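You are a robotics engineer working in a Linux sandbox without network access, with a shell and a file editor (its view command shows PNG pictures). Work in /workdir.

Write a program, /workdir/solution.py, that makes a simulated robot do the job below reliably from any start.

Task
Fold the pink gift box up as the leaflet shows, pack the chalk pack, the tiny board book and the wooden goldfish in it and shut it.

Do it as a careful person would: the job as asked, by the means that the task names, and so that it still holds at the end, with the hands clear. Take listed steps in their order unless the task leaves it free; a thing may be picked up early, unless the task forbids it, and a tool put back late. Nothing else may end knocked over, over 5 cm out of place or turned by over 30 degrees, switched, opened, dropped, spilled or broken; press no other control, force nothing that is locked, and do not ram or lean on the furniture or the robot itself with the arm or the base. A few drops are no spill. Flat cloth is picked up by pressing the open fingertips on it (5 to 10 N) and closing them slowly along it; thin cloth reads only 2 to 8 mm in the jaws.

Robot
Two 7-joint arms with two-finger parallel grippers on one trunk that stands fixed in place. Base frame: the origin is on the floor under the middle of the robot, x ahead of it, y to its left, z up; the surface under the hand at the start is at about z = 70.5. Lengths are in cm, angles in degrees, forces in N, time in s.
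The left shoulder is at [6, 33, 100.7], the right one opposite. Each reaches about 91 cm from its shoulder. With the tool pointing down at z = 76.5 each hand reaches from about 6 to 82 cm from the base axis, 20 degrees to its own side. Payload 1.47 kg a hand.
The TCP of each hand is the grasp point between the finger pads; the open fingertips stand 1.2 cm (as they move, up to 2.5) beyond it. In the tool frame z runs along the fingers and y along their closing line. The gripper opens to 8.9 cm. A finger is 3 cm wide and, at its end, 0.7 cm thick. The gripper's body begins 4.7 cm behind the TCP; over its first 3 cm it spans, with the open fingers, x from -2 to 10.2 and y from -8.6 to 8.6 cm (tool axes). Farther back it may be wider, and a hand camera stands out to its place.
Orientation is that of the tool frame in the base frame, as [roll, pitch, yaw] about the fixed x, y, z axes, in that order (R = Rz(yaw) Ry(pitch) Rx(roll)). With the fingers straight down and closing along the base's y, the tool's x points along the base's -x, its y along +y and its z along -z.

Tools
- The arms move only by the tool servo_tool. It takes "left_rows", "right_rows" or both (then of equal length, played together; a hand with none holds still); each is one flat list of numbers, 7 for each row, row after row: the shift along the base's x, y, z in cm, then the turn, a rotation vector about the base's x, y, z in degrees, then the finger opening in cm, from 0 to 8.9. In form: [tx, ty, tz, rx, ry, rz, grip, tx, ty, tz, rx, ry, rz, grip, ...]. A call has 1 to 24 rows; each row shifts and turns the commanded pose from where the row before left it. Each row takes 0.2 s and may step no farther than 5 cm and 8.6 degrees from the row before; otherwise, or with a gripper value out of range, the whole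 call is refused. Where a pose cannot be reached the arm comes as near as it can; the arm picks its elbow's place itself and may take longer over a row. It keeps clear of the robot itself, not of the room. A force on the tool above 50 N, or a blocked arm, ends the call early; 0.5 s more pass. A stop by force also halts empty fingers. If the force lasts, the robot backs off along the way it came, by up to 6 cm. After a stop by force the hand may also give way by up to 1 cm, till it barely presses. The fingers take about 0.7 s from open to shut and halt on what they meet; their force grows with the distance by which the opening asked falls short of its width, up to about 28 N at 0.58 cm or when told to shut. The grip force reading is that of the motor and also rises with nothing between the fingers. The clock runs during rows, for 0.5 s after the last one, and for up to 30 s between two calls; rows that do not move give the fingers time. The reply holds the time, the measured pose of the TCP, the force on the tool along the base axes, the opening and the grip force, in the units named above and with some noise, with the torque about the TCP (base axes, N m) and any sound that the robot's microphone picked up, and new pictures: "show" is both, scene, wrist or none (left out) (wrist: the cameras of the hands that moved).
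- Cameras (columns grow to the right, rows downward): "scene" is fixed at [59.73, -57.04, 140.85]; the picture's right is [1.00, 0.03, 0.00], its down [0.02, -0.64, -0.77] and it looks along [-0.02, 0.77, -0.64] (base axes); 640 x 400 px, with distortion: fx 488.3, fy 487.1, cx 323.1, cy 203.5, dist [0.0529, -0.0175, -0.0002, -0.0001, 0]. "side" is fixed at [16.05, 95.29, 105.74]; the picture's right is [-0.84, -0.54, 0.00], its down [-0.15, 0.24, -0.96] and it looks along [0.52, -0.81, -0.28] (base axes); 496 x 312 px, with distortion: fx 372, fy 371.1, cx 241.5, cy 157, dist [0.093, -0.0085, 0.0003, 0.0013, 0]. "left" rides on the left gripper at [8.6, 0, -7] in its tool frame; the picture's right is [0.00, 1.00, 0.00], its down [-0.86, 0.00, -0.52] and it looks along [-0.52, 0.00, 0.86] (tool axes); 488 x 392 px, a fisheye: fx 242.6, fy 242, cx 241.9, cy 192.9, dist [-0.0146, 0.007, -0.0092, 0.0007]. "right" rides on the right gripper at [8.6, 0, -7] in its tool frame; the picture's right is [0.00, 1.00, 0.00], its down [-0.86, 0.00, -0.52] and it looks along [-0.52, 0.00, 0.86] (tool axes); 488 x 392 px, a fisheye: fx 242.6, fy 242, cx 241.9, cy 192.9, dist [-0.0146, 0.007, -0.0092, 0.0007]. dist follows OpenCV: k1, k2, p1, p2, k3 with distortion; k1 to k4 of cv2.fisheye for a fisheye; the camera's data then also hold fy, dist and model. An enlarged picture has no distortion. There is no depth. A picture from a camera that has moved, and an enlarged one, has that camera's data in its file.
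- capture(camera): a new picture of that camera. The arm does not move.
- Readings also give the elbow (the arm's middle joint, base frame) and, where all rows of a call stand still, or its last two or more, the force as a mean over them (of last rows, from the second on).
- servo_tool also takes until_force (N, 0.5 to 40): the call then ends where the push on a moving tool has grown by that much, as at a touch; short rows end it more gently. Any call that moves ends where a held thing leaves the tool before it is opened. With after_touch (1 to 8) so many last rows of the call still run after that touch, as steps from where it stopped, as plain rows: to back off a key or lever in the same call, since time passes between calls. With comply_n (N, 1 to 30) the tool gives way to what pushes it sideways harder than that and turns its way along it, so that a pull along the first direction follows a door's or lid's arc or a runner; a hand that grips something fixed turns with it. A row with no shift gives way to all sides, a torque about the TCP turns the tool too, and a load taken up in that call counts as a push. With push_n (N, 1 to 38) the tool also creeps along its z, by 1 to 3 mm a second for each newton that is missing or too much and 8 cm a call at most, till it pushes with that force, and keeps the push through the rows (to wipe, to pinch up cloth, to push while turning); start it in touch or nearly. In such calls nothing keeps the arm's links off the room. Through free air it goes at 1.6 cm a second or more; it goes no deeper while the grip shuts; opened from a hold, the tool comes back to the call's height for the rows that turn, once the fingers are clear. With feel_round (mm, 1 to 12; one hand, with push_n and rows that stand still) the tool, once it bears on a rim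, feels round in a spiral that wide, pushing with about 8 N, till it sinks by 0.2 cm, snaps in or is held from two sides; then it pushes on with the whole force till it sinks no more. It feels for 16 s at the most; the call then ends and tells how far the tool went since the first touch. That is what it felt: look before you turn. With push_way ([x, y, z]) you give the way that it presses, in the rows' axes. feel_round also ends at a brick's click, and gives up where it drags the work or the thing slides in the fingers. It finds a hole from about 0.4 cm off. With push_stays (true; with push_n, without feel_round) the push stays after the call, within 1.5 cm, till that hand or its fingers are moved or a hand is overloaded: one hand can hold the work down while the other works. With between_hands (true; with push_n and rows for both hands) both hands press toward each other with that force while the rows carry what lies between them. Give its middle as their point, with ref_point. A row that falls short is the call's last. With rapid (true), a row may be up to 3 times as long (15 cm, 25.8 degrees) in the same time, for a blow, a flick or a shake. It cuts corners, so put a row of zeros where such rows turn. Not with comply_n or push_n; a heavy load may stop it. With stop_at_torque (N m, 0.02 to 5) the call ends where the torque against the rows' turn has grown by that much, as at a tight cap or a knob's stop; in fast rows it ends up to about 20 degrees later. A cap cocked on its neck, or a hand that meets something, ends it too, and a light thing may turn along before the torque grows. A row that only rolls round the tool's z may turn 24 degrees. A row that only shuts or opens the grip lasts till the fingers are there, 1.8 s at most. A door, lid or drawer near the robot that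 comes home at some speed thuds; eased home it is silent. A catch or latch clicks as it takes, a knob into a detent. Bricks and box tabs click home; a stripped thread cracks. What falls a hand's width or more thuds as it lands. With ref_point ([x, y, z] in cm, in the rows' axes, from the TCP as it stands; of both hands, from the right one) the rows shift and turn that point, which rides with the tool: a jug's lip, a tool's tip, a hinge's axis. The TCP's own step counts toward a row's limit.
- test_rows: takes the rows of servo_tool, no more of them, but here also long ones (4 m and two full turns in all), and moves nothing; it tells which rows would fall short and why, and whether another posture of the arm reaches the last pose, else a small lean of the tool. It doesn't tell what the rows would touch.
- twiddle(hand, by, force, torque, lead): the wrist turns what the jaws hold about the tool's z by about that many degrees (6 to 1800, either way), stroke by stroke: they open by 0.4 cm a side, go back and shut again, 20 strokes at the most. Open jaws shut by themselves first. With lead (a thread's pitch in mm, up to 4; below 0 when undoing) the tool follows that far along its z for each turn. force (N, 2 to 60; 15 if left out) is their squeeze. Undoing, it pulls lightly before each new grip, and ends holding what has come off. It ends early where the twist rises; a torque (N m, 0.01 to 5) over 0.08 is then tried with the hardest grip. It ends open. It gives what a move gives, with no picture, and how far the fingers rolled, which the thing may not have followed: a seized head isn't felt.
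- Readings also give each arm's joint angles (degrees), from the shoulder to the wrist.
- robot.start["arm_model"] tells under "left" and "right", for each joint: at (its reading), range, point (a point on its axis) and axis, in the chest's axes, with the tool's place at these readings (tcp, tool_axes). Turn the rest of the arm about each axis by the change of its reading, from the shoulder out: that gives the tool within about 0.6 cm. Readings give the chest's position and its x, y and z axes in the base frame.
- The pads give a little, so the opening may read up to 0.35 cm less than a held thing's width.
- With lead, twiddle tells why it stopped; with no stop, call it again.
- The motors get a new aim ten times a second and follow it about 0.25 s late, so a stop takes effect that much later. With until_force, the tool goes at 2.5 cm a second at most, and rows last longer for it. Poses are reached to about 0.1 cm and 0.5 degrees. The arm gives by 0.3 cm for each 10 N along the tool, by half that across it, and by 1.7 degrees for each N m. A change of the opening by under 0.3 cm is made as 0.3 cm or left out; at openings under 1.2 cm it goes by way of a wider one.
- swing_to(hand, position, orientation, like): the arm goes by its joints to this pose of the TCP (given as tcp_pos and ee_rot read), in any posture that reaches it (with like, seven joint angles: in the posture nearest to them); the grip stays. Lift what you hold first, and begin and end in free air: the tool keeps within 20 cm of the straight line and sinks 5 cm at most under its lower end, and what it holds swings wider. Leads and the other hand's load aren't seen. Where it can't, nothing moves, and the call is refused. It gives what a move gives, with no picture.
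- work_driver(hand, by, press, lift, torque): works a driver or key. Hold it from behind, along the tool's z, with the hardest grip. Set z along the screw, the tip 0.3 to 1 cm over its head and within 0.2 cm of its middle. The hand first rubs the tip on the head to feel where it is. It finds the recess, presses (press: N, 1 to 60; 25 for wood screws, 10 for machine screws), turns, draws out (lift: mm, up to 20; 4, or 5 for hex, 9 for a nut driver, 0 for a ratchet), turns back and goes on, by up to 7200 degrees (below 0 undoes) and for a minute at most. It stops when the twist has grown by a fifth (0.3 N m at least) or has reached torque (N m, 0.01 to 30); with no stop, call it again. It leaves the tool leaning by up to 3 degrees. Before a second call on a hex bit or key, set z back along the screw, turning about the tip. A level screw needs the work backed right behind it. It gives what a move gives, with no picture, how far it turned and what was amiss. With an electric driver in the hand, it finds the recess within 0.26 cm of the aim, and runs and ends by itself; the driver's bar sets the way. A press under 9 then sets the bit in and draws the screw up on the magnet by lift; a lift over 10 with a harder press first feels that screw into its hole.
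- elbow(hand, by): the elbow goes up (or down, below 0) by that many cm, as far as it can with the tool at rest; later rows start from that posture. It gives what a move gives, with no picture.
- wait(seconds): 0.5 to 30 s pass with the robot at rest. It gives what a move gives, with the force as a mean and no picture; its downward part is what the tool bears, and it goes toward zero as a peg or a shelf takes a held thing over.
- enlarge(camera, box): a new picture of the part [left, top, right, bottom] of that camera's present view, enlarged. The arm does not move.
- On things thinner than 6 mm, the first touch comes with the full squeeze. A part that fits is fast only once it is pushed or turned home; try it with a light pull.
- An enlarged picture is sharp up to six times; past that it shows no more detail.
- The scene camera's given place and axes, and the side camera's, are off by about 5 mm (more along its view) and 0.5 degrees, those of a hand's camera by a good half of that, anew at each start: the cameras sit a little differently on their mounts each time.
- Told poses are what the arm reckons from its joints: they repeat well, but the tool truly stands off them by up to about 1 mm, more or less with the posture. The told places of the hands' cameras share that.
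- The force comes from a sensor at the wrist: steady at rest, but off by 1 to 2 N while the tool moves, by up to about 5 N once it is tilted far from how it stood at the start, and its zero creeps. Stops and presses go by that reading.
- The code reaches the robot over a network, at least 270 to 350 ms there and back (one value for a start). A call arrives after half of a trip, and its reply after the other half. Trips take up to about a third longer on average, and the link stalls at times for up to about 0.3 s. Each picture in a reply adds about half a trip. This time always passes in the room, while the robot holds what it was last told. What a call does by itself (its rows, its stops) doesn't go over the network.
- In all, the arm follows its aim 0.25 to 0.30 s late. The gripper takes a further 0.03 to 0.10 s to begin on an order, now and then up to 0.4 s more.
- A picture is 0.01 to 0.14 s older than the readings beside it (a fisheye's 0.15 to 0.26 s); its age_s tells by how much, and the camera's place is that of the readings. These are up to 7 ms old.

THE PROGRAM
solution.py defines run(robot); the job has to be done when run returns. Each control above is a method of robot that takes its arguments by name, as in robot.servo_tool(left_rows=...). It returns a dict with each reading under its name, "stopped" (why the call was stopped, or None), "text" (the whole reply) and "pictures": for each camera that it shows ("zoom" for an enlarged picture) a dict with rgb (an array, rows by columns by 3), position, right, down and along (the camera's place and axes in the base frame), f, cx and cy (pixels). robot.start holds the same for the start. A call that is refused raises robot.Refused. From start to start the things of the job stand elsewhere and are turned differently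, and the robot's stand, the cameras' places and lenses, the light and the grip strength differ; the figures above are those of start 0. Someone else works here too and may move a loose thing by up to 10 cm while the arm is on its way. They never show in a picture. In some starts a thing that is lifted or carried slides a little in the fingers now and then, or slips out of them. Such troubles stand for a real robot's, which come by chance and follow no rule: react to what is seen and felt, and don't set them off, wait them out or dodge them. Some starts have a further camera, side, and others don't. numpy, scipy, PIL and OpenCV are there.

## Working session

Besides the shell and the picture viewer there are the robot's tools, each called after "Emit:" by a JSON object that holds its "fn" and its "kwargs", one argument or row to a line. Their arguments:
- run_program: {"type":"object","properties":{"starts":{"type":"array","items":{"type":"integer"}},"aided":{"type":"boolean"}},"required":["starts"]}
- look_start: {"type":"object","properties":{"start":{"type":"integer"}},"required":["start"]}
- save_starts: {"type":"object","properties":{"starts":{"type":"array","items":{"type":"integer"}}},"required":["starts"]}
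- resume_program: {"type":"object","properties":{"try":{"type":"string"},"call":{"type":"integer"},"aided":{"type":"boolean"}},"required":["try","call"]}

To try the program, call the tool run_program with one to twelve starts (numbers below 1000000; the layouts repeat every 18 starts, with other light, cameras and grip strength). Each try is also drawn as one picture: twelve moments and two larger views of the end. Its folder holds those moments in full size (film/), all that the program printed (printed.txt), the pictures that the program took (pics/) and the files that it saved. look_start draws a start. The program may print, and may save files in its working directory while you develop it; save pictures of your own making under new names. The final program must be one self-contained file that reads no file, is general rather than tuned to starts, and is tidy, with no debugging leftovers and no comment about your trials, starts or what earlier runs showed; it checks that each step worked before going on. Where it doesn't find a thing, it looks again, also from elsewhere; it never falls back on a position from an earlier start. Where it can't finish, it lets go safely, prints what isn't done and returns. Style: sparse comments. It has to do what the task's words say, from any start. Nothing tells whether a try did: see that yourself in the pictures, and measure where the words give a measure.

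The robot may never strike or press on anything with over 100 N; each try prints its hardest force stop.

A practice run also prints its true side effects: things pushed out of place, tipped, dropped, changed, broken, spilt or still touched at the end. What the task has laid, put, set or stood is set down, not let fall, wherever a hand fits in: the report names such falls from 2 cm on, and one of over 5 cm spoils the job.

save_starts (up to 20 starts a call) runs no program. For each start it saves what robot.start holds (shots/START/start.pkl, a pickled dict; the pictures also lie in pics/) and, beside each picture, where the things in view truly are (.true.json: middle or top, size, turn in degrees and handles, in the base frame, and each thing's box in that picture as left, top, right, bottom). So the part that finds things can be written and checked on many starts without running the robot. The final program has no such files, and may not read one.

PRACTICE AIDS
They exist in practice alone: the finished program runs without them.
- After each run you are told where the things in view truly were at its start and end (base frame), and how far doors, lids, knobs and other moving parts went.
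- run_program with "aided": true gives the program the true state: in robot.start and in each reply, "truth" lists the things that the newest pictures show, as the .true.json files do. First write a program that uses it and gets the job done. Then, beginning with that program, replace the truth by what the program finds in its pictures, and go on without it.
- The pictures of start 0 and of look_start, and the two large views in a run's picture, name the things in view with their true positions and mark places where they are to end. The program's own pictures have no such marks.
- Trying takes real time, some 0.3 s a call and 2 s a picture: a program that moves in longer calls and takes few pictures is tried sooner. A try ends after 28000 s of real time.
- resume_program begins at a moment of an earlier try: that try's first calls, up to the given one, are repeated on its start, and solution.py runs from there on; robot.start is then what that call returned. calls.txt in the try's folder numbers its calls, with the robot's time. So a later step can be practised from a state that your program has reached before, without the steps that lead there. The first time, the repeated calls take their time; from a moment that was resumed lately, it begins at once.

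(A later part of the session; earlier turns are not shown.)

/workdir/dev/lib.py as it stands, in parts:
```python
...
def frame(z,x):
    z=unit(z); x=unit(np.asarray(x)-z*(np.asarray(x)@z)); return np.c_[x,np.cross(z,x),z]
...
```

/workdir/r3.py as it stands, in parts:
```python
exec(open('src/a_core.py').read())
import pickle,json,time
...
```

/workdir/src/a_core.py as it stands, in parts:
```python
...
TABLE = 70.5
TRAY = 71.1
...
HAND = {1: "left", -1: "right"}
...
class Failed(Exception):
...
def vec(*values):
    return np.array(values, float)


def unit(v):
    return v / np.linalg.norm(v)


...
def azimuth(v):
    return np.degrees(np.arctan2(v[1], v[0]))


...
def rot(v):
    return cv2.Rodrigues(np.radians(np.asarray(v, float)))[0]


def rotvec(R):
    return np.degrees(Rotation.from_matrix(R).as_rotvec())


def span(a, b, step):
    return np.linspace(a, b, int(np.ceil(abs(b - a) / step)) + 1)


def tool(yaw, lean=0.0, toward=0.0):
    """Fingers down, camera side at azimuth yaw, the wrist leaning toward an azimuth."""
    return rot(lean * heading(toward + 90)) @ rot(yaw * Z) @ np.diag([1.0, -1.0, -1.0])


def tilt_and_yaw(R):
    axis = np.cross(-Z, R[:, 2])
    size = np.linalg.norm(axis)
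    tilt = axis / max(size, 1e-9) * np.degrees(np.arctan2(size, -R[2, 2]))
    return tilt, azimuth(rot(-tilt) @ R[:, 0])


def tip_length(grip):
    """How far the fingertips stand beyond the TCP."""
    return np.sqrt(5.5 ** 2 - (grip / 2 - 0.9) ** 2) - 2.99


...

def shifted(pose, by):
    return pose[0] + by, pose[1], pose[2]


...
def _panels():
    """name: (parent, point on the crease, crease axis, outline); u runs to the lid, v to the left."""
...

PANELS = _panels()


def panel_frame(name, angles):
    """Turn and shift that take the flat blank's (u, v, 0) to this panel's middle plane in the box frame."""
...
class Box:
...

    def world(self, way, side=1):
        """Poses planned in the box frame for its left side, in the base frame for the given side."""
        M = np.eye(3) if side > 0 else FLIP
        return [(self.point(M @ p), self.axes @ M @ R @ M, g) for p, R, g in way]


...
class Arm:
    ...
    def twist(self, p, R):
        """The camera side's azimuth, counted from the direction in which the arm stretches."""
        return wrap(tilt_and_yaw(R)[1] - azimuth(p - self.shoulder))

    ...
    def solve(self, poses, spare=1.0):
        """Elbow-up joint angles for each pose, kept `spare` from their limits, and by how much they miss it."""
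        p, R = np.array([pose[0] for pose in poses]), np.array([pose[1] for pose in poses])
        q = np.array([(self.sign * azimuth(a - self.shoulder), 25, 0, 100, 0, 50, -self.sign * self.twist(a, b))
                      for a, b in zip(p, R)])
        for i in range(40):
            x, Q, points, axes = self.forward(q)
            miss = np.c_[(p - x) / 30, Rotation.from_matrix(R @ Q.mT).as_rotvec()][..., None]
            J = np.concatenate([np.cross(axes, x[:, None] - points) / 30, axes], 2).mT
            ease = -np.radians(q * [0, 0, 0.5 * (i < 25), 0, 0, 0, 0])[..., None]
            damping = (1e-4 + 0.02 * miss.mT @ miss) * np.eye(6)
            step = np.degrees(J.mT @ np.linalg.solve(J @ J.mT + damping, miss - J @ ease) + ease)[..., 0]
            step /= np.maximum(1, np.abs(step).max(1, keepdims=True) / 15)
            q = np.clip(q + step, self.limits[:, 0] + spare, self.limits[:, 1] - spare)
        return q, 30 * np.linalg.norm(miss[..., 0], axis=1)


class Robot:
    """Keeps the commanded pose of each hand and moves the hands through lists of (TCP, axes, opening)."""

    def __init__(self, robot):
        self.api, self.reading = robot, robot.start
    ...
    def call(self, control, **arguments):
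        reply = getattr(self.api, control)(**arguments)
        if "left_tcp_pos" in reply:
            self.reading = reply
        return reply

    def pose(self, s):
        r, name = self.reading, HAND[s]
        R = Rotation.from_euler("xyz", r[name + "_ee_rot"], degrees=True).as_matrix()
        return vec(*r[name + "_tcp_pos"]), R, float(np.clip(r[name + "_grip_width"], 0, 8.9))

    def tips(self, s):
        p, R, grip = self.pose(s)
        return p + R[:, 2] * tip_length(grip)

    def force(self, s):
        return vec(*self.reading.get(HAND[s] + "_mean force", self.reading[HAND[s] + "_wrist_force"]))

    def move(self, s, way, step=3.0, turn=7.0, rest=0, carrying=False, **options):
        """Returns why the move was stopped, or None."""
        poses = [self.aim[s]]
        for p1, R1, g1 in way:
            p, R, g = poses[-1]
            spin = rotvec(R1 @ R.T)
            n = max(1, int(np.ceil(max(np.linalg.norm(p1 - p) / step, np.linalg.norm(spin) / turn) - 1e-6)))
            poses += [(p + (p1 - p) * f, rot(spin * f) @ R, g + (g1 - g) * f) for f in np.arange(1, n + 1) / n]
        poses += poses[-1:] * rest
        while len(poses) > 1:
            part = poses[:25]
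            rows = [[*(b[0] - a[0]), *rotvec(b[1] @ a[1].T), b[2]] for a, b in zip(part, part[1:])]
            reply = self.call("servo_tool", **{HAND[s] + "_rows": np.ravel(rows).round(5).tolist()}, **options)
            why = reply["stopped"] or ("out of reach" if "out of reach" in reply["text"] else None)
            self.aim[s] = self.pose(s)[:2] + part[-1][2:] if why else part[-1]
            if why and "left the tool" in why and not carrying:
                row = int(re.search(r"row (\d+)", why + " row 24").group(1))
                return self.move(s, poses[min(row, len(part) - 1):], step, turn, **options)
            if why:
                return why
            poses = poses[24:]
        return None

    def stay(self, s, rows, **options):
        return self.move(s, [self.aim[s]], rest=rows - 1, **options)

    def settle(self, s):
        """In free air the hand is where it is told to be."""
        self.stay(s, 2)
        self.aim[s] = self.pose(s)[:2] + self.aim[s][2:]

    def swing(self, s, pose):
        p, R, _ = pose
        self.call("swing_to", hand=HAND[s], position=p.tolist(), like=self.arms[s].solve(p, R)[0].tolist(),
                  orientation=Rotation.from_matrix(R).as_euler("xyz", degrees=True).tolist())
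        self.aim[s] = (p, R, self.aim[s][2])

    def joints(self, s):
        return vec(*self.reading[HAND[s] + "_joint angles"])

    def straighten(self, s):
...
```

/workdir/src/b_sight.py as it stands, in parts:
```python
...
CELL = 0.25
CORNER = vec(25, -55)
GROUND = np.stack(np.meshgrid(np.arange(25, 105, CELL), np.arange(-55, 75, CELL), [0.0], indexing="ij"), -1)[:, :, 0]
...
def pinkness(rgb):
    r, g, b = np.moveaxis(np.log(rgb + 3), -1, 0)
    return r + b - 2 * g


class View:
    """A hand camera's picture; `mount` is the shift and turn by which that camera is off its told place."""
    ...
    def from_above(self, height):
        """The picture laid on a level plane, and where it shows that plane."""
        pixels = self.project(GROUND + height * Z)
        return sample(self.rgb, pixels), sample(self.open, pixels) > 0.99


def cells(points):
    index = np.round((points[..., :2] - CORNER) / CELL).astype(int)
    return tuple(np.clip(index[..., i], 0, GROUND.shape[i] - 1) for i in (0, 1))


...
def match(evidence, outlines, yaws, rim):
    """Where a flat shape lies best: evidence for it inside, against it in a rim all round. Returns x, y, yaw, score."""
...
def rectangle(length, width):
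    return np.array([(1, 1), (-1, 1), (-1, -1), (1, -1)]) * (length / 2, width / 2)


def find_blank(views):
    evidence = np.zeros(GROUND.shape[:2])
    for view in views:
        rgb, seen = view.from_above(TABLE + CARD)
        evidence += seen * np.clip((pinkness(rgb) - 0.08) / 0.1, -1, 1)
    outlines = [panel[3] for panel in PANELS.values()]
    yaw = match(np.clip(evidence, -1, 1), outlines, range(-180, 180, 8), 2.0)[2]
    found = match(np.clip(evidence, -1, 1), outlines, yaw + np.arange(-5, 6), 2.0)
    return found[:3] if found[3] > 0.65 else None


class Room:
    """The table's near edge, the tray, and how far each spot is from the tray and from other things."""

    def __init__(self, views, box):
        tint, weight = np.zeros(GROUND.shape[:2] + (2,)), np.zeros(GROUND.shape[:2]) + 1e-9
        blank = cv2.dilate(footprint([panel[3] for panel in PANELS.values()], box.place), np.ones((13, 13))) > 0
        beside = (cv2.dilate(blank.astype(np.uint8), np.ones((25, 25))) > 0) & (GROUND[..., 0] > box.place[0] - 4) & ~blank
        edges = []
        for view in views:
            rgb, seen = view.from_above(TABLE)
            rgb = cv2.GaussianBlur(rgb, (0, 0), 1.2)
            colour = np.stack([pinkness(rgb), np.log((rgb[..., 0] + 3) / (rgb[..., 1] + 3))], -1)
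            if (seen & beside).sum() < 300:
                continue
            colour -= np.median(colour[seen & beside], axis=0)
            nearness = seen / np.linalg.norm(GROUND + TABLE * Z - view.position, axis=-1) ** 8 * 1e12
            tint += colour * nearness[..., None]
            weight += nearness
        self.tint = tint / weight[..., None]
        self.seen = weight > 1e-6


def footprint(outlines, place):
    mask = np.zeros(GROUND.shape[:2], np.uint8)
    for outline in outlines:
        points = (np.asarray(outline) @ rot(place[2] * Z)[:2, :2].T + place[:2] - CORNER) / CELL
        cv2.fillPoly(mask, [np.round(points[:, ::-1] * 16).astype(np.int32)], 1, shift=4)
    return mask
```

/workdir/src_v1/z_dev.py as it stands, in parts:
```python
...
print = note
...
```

```bash
cd /workdir; cp -r src src_v2; python3 - <<'E'
import re
p='src/a_core.py'; s=open(p).read()
s=s.replace('''def shifted(pose, by):''','''def tips_of(pose):
    return pose[0] + pose[1][:, 2] * tip_length(pose[2])


def opened(pose, grip):
    return pose[0], pose[1], grip


def shifted(pose, by):''')
s=s.replace('''        return q, 30 * np.linalg.norm(miss[..., 0], axis=1)
''','''        return q, 30 * np.linalg.norm(miss[..., 0], axis=1)

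    def shortfall(self, poses, margin=1.0):
        """Zero for each pose that the arm reaches with `margin` cm and some degrees in each joint to spare."""
        farther = [(p + margin * unit(p - 15 * R[:, 2] - self.shoulder), R) for p, R, _ in poses]
        return np.maximum(self.solve(farther, 1 + 3 * margin)[1] - 0.1, 0)
''')
a=s.index('    def tips(self, s):'); b=s.index('    def force(self, s):')
s=s[:a]+s[b:]
a=s.index('    def move(self, s, way'); 
s=s[:a]+'''    def move(self, s, way, step=3.0, turn=7.0, rest=0, carrying=False, **options):
        """Returns whether until_force ended the move; any other stop is a failure."""
        poses = [self.aim[s]]
        for p1, R1, g1 in way:
            p, R, g = poses[-1]
            spin = rotvec(R1 @ R.T)
            n = max(1, int(np.ceil(max(np.linalg.norm(p1 - p) / step, np.linalg.norm(spin) / turn) - 1e-6)))
            poses += [(p + (p1 - p) * f, rot(spin * f) @ R, g + (g1 - g) * f) for f in np.arange(1, n + 1) / n]
        poses += poses[-1:] * rest
        while len(poses) > 1:
            part = poses[:25]
            rows = [[*(b[0] - a[0]), *rotvec(b[1] @ a[1].T), b[2]] for a, b in zip(part, part[1:])]
            reply = self.call("servo_tool", **{HAND[s] + "_rows": np.ravel(rows).round(5).tolist()}, **options)
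            why = reply["stopped"] or ""
            self.aim[s] = opened(self.pose(s), part[-1][2]) if why else part[-1]
            if "left the tool" in why and not carrying:
                row = int(re.search(r"row (\\d+)", why + " row 24").group(1))
                return self.move(s, poses[min(row, len(part) - 1):], step, turn, **options)
            if why and "until_force" in options and not re.search("limit|blocked|left the tool", why):
                return True
            if why:
                raise Failed(why)
            if "out of reach" in reply["text"] and np.linalg.norm(self.pose(s)[0] - part[-1][0]) > 1.0:
                self.settle(s)
                raise Failed("the %s hand can't reach" % HAND[s])
            poses = poses[24:]
        return False

    def stay(self, s, rows, **options):
        return self.move(s, [self.aim[s]], rest=rows - 1, **options)

    def grip(self, s, opening, step=9.0):
        return self.move(s, [opened(self.aim[s], g) for g in span(self.aim[s][2], opening, step)], rest=3)

    def settle(self, s):
        """In free air the hand is where it is told to be."""
        self.call("servo_tool", **{HAND[s] + "_rows": [0, 0, 0, 0, 0, 0, self.aim[s][2]]})
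        self.aim[s] = opened(self.pose(s), self.aim[s][2])

    def swing(self, s, pose):
        p, R, _ = pose
        try:
            self.call("swing_to", hand=HAND[s], position=p.tolist(), like=self.arms[s].solve([pose])[0][0].tolist(),
                      orientation=Rotation.from_matrix(R).as_euler("xyz", degrees=True).tolist())
        except self.api.Refused:
            return self.glide(s, pose)
        self.settle(s)

    def straighten(self, s):
        """Takes the arm back to its elbow-up posture if it has wandered off; only well clear of things."""
        natural, miss = self.arms[s].solve([self.aim[s]])
        if miss[0] < 0.1 and np.abs(natural[0] - self.reading[HAND[s] + "_joint angles"]).max() > 35:
            self.swing(s, self.aim[s])

    def glide(self, s, pose, **options):
        """A straight move in free air that turns the wrist the way round in which it has room."""
        arm, (p0, R0, g0), (p1, R1, g1) = self.arms[s], self.aim[s], pose
        tilt0, tilt1 = tilt_and_yaw(R0)[0], tilt_and_yaw(R1)[0]
        twist0, twist1 = arm.twist(p0, R0), arm.twist(p1, R1)
        n = int(max(np.linalg.norm(p1 - p0) / 3.5, (np.linalg.norm(tilt1 - tilt0) + abs(twist1 - twist0)) / 7)) + 1
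        way = []
        for f in np.arange(1, n + 1) / n:
            p = p0 + (p1 - p0) * f
            yaw = azimuth(p - arm.shoulder) + twist0 + (twist1 - twist0) * f
            way.append((p, rot(tilt0 + (tilt1 - tilt0) * f) @ tool(yaw), g0 + (g1 - g0) * f))
        self.move(s, way, step=4.5, turn=8.4, **options)
'''
s=s.replace('''    def world(self, way, side=1):''','''    def local(self, points):
        return (points - self.centre) @ self.axes

    def outline(self):
        """Points along the edges of all panels, in the box frame."""
        return np.concatenate([t + RIMS[name] @ R.T for name in PANELS for R, t in [panel_frame(name, self.angles)]])

    def world(self, way, side=1):''')
s=s.replace('''PANELS = _panels()
''','''def _rim(outline, step):
    corners = np.c_[outline, np.zeros(len(outline))]
    return np.concatenate([np.linspace(a, b, int(np.linalg.norm(b - a) / step) + 1, endpoint=False)
                           for a, b in zip(corners, np.roll(corners, -1, 0))])


PANELS = _panels()
RIMS = {name: _rim(panel[3], 2.0) for name, panel in PANELS.items()}
''')
open(p,'w').write(s)

p='src/b_sight.py'; s=open(p).read()
s=s[:s.index('class Room:')]+'''def footprint(outlines, place, rim=0.0):
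    mask = np.zeros(GROUND.shape[:2], np.uint8)
    for outline in outlines:
        points = (np.asarray(outline) @ rot(place[2] * Z)[:2, :2].T + place[:2] - CORNER) / CELL
        cv2.fillPoly(mask, [np.round(points[:, ::-1] * 16).astype(np.int32)], 1, shift=4)
    return distance_to(mask > 0) <= rim


def distance_to(mask):
    return cv2.distanceTransform((~mask).astype(np.uint8), cv2.DIST_L2, 5) * CELL


class Room:
    """The table's near edge, the tray, and how far each spot is from the tray and from other things."""

    def __init__(self, views, place):
        flat = [panel[3] for panel in PANELS.values()]
        blank = footprint(flat, place, 1.5)
        tint, seen = self.off_table_colour(views, footprint(flat, place, 5) & ~blank & (GROUND[..., 0] > place[0] - 4))
        lighter = np.where(seen & ~blank, np.clip(tint[..., 0], 0, 0.25), np.nan)[:, np.abs(GROUND[0, :, 1] - place[1]) < 30]
        rows = np.array([np.median(row[~np.isnan(row)]) if (~np.isnan(row)).sum() > 20 else 0.25 for row in lighter])
        steps = np.convolve(np.pad(rows, 6, "edge"), [-1] * 6 + [0] + [1] * 6, "valid")
        self.edge = GROUND[np.argmax(steps * (GROUND[:, 0, 0] < place[0])), 0, 0]
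        table = seen & ~blank & (GROUND[..., 0] > self.edge + 1)
        odd = np.clip(np.linalg.norm(tint, axis=-1) / 0.06 - 1, -1, 1)
        self.tray = match(table * odd - 0.5 * blank, [TRAY_SHAPE], range(0, 180, 3), 1.5)
        tray = footprint([TRAY_SHAPE], self.tray, 0.3)
        things = table & (np.linalg.norm(tint, axis=-1) > 0.13) & ~footprint([TRAY_SHAPE], self.tray, 2.5)
        self.from_things = distance_to(cv2.morphologyEx(things.astype(np.uint8), cv2.MORPH_OPEN, np.ones((5, 5))) > 0)
        self.from_tray = distance_to(tray) - distance_to(~tray)

    @staticmethod
    def off_table_colour(views, table):
        """Each spot's colour against that of the table, from the view that is nearest to it."""
        total, weight = np.zeros(GROUND.shape[:2] + (2,)), np.zeros(GROUND.shape[:2] + (1,))
        for view in views:
            rgb, seen = view.from_above(TABLE)
            rgb = cv2.GaussianBlur(rgb, (0, 0), 1.2)
            colour = np.stack([pinkness(rgb), np.log((rgb[..., 0] + 3) / (rgb[..., 1] + 3))], -1)
            if (seen & table).sum() > 300:
                nearness = seen[..., None] * (40 / np.linalg.norm(GROUND + TABLE * Z - view.position, axis=-1, keepdims=True)) ** 12
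                total += (colour - np.median(colour[seen & table], axis=0)) * nearness
                weight += nearness
        return total / (weight + 1e-12), weight[..., 0] > 0

    def clearance(self, points):
        """How far points in the base frame are from other things, and the low ones from the tray with its toys."""
        at = cells(points)
        return np.minimum(self.from_things[at] - 1, np.maximum(self.from_tray[at], points[..., 2] - TRAY - 1.7))
'''
s=s.replace('''def find_blank(views):''','''TRAY_SHAPE = rectangle(27, 20)


def find_blank(views):''')
open(p,'w').write(s)
E
cat > t2.py <<'E'
import pickle,json,time,sys
exec(open('src/a_core.py').read()); exec(open('src/b_sight.py').read())
np.set_printoptions(precision=2,suppress=True,linewidth=200)
EDGE=[40.5,40.5,35,45,35,50,45,40.5,40.5,40.5,45,45,40.5,40.5,40.5,40.5,35,45]
ims=[]
for n in range(18):
    st=pickle.load(open(f'shots/{n}/start.pkl','rb')); T={}
    for c in ('scene','left','right'):
        for t in json.load(open(f'shots/{n}/pics/000_{c}.true.json'))['things']: T[t['name']]=t
    tr=T['wooden play tray']
    views=[View(st['pictures'][h],np.zeros(6)) for h in ('left','right')]
    p=find_blank(views);t=time.time(); 
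    r=Room(views,p); print(n,r.edge-EDGE[n],r.tray-vec(*tr['centre'][:2],tr['yaw']%180,0),time.time()-t)
    ims.append(np.clip(r.clearance(GROUND+TABLE*Z)*30+40,0,255)[::2,::2])
cv2.imwrite('v/m.png',np.vstack([np.hstack(ims[i:i+6]) for i in (0,6,12)]).astype(np.uint8))
E
python3 t2.py
```

```text
0 0.5 [ 0.8  -0.15  0.    0.55] 0.27503085136413574Traceback (most recent call last):
  File "/workdir/t2.py", line 10, in <module>
    tr=T['wooden play tray']
       ~^^^^^^^^^^^^^^^^^^^^
KeyError: 'wooden play tray'
```

View /workdir/v/m.png

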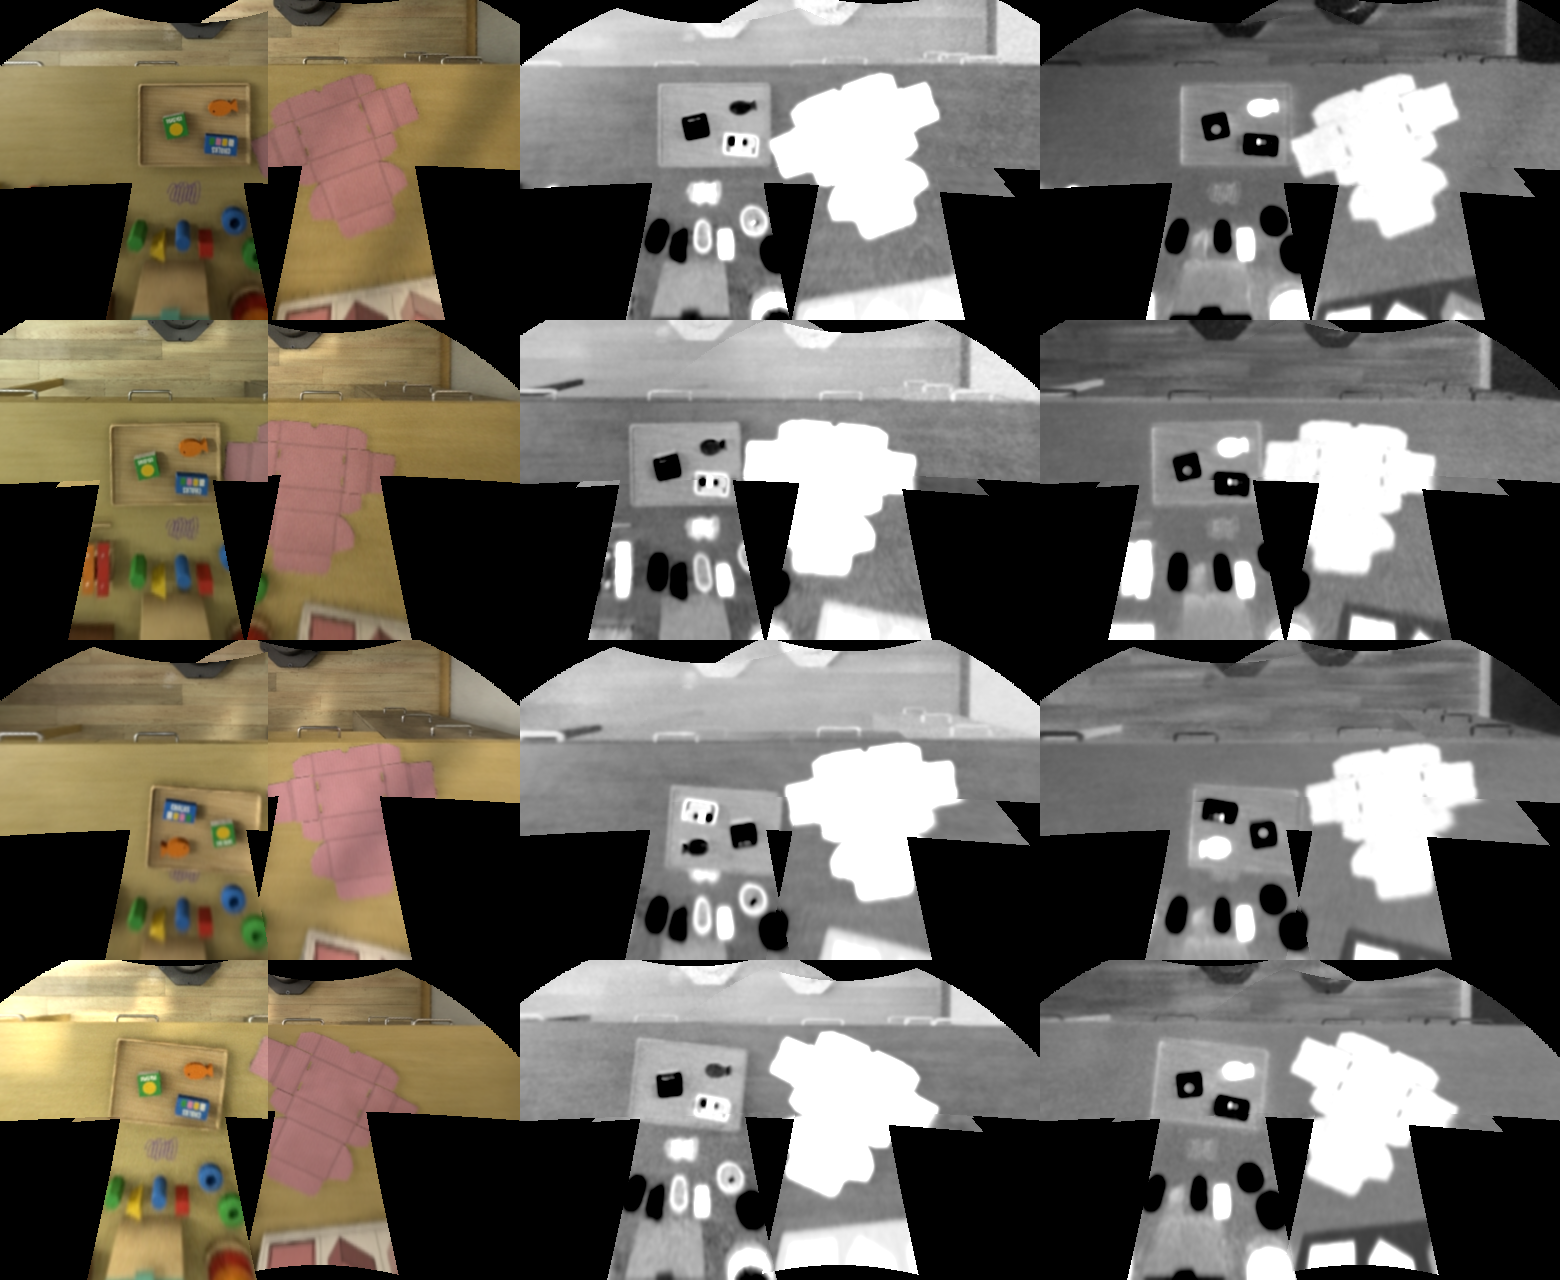

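```bash
cd /workdir; cat > dev/s1.py <<'E'
import pickle
def run(robot):
    bot = Robot(robot); pics = [robot.start["pictures"][n] for n in HAND.values()]; T = {t["name"]: t for t in robot.start["truth"]}
    for s in HAND:
        p, R, g = bot.aim[s]
        bot.move(s, [(vec(p[0], p[1], TABLE + 37), R, 8.9)])
    for s, y in ((1, 38), (-1, -10)):
        bot.swing(s, (vec(54, y, TABLE + 37), tool(90 * s), 8.9))
    for s in HAND:
        r = bot.call("capture", camera=HAND[s]); pics.append(r["pictures"][HAND[s]]); T.update({t["name"]: t for t in r["truth"]})
        print(r[HAND[s] + "_joint angles"])
    r = bot.call("servo_tool", left_rows=[0, 0, -1, 0, 0, 0, 8.9]); print("truth" in r, len(r.get("truth", [])))
    pickle.dump((pics, T, {k: v for k, v in robot.start.items() if k != "pictures"}), open("survey.pkl", "wb"))
E
cat src/a_core.py src/b_sight.py dev/s1.py > solution.py
```

```text
(no output)
```

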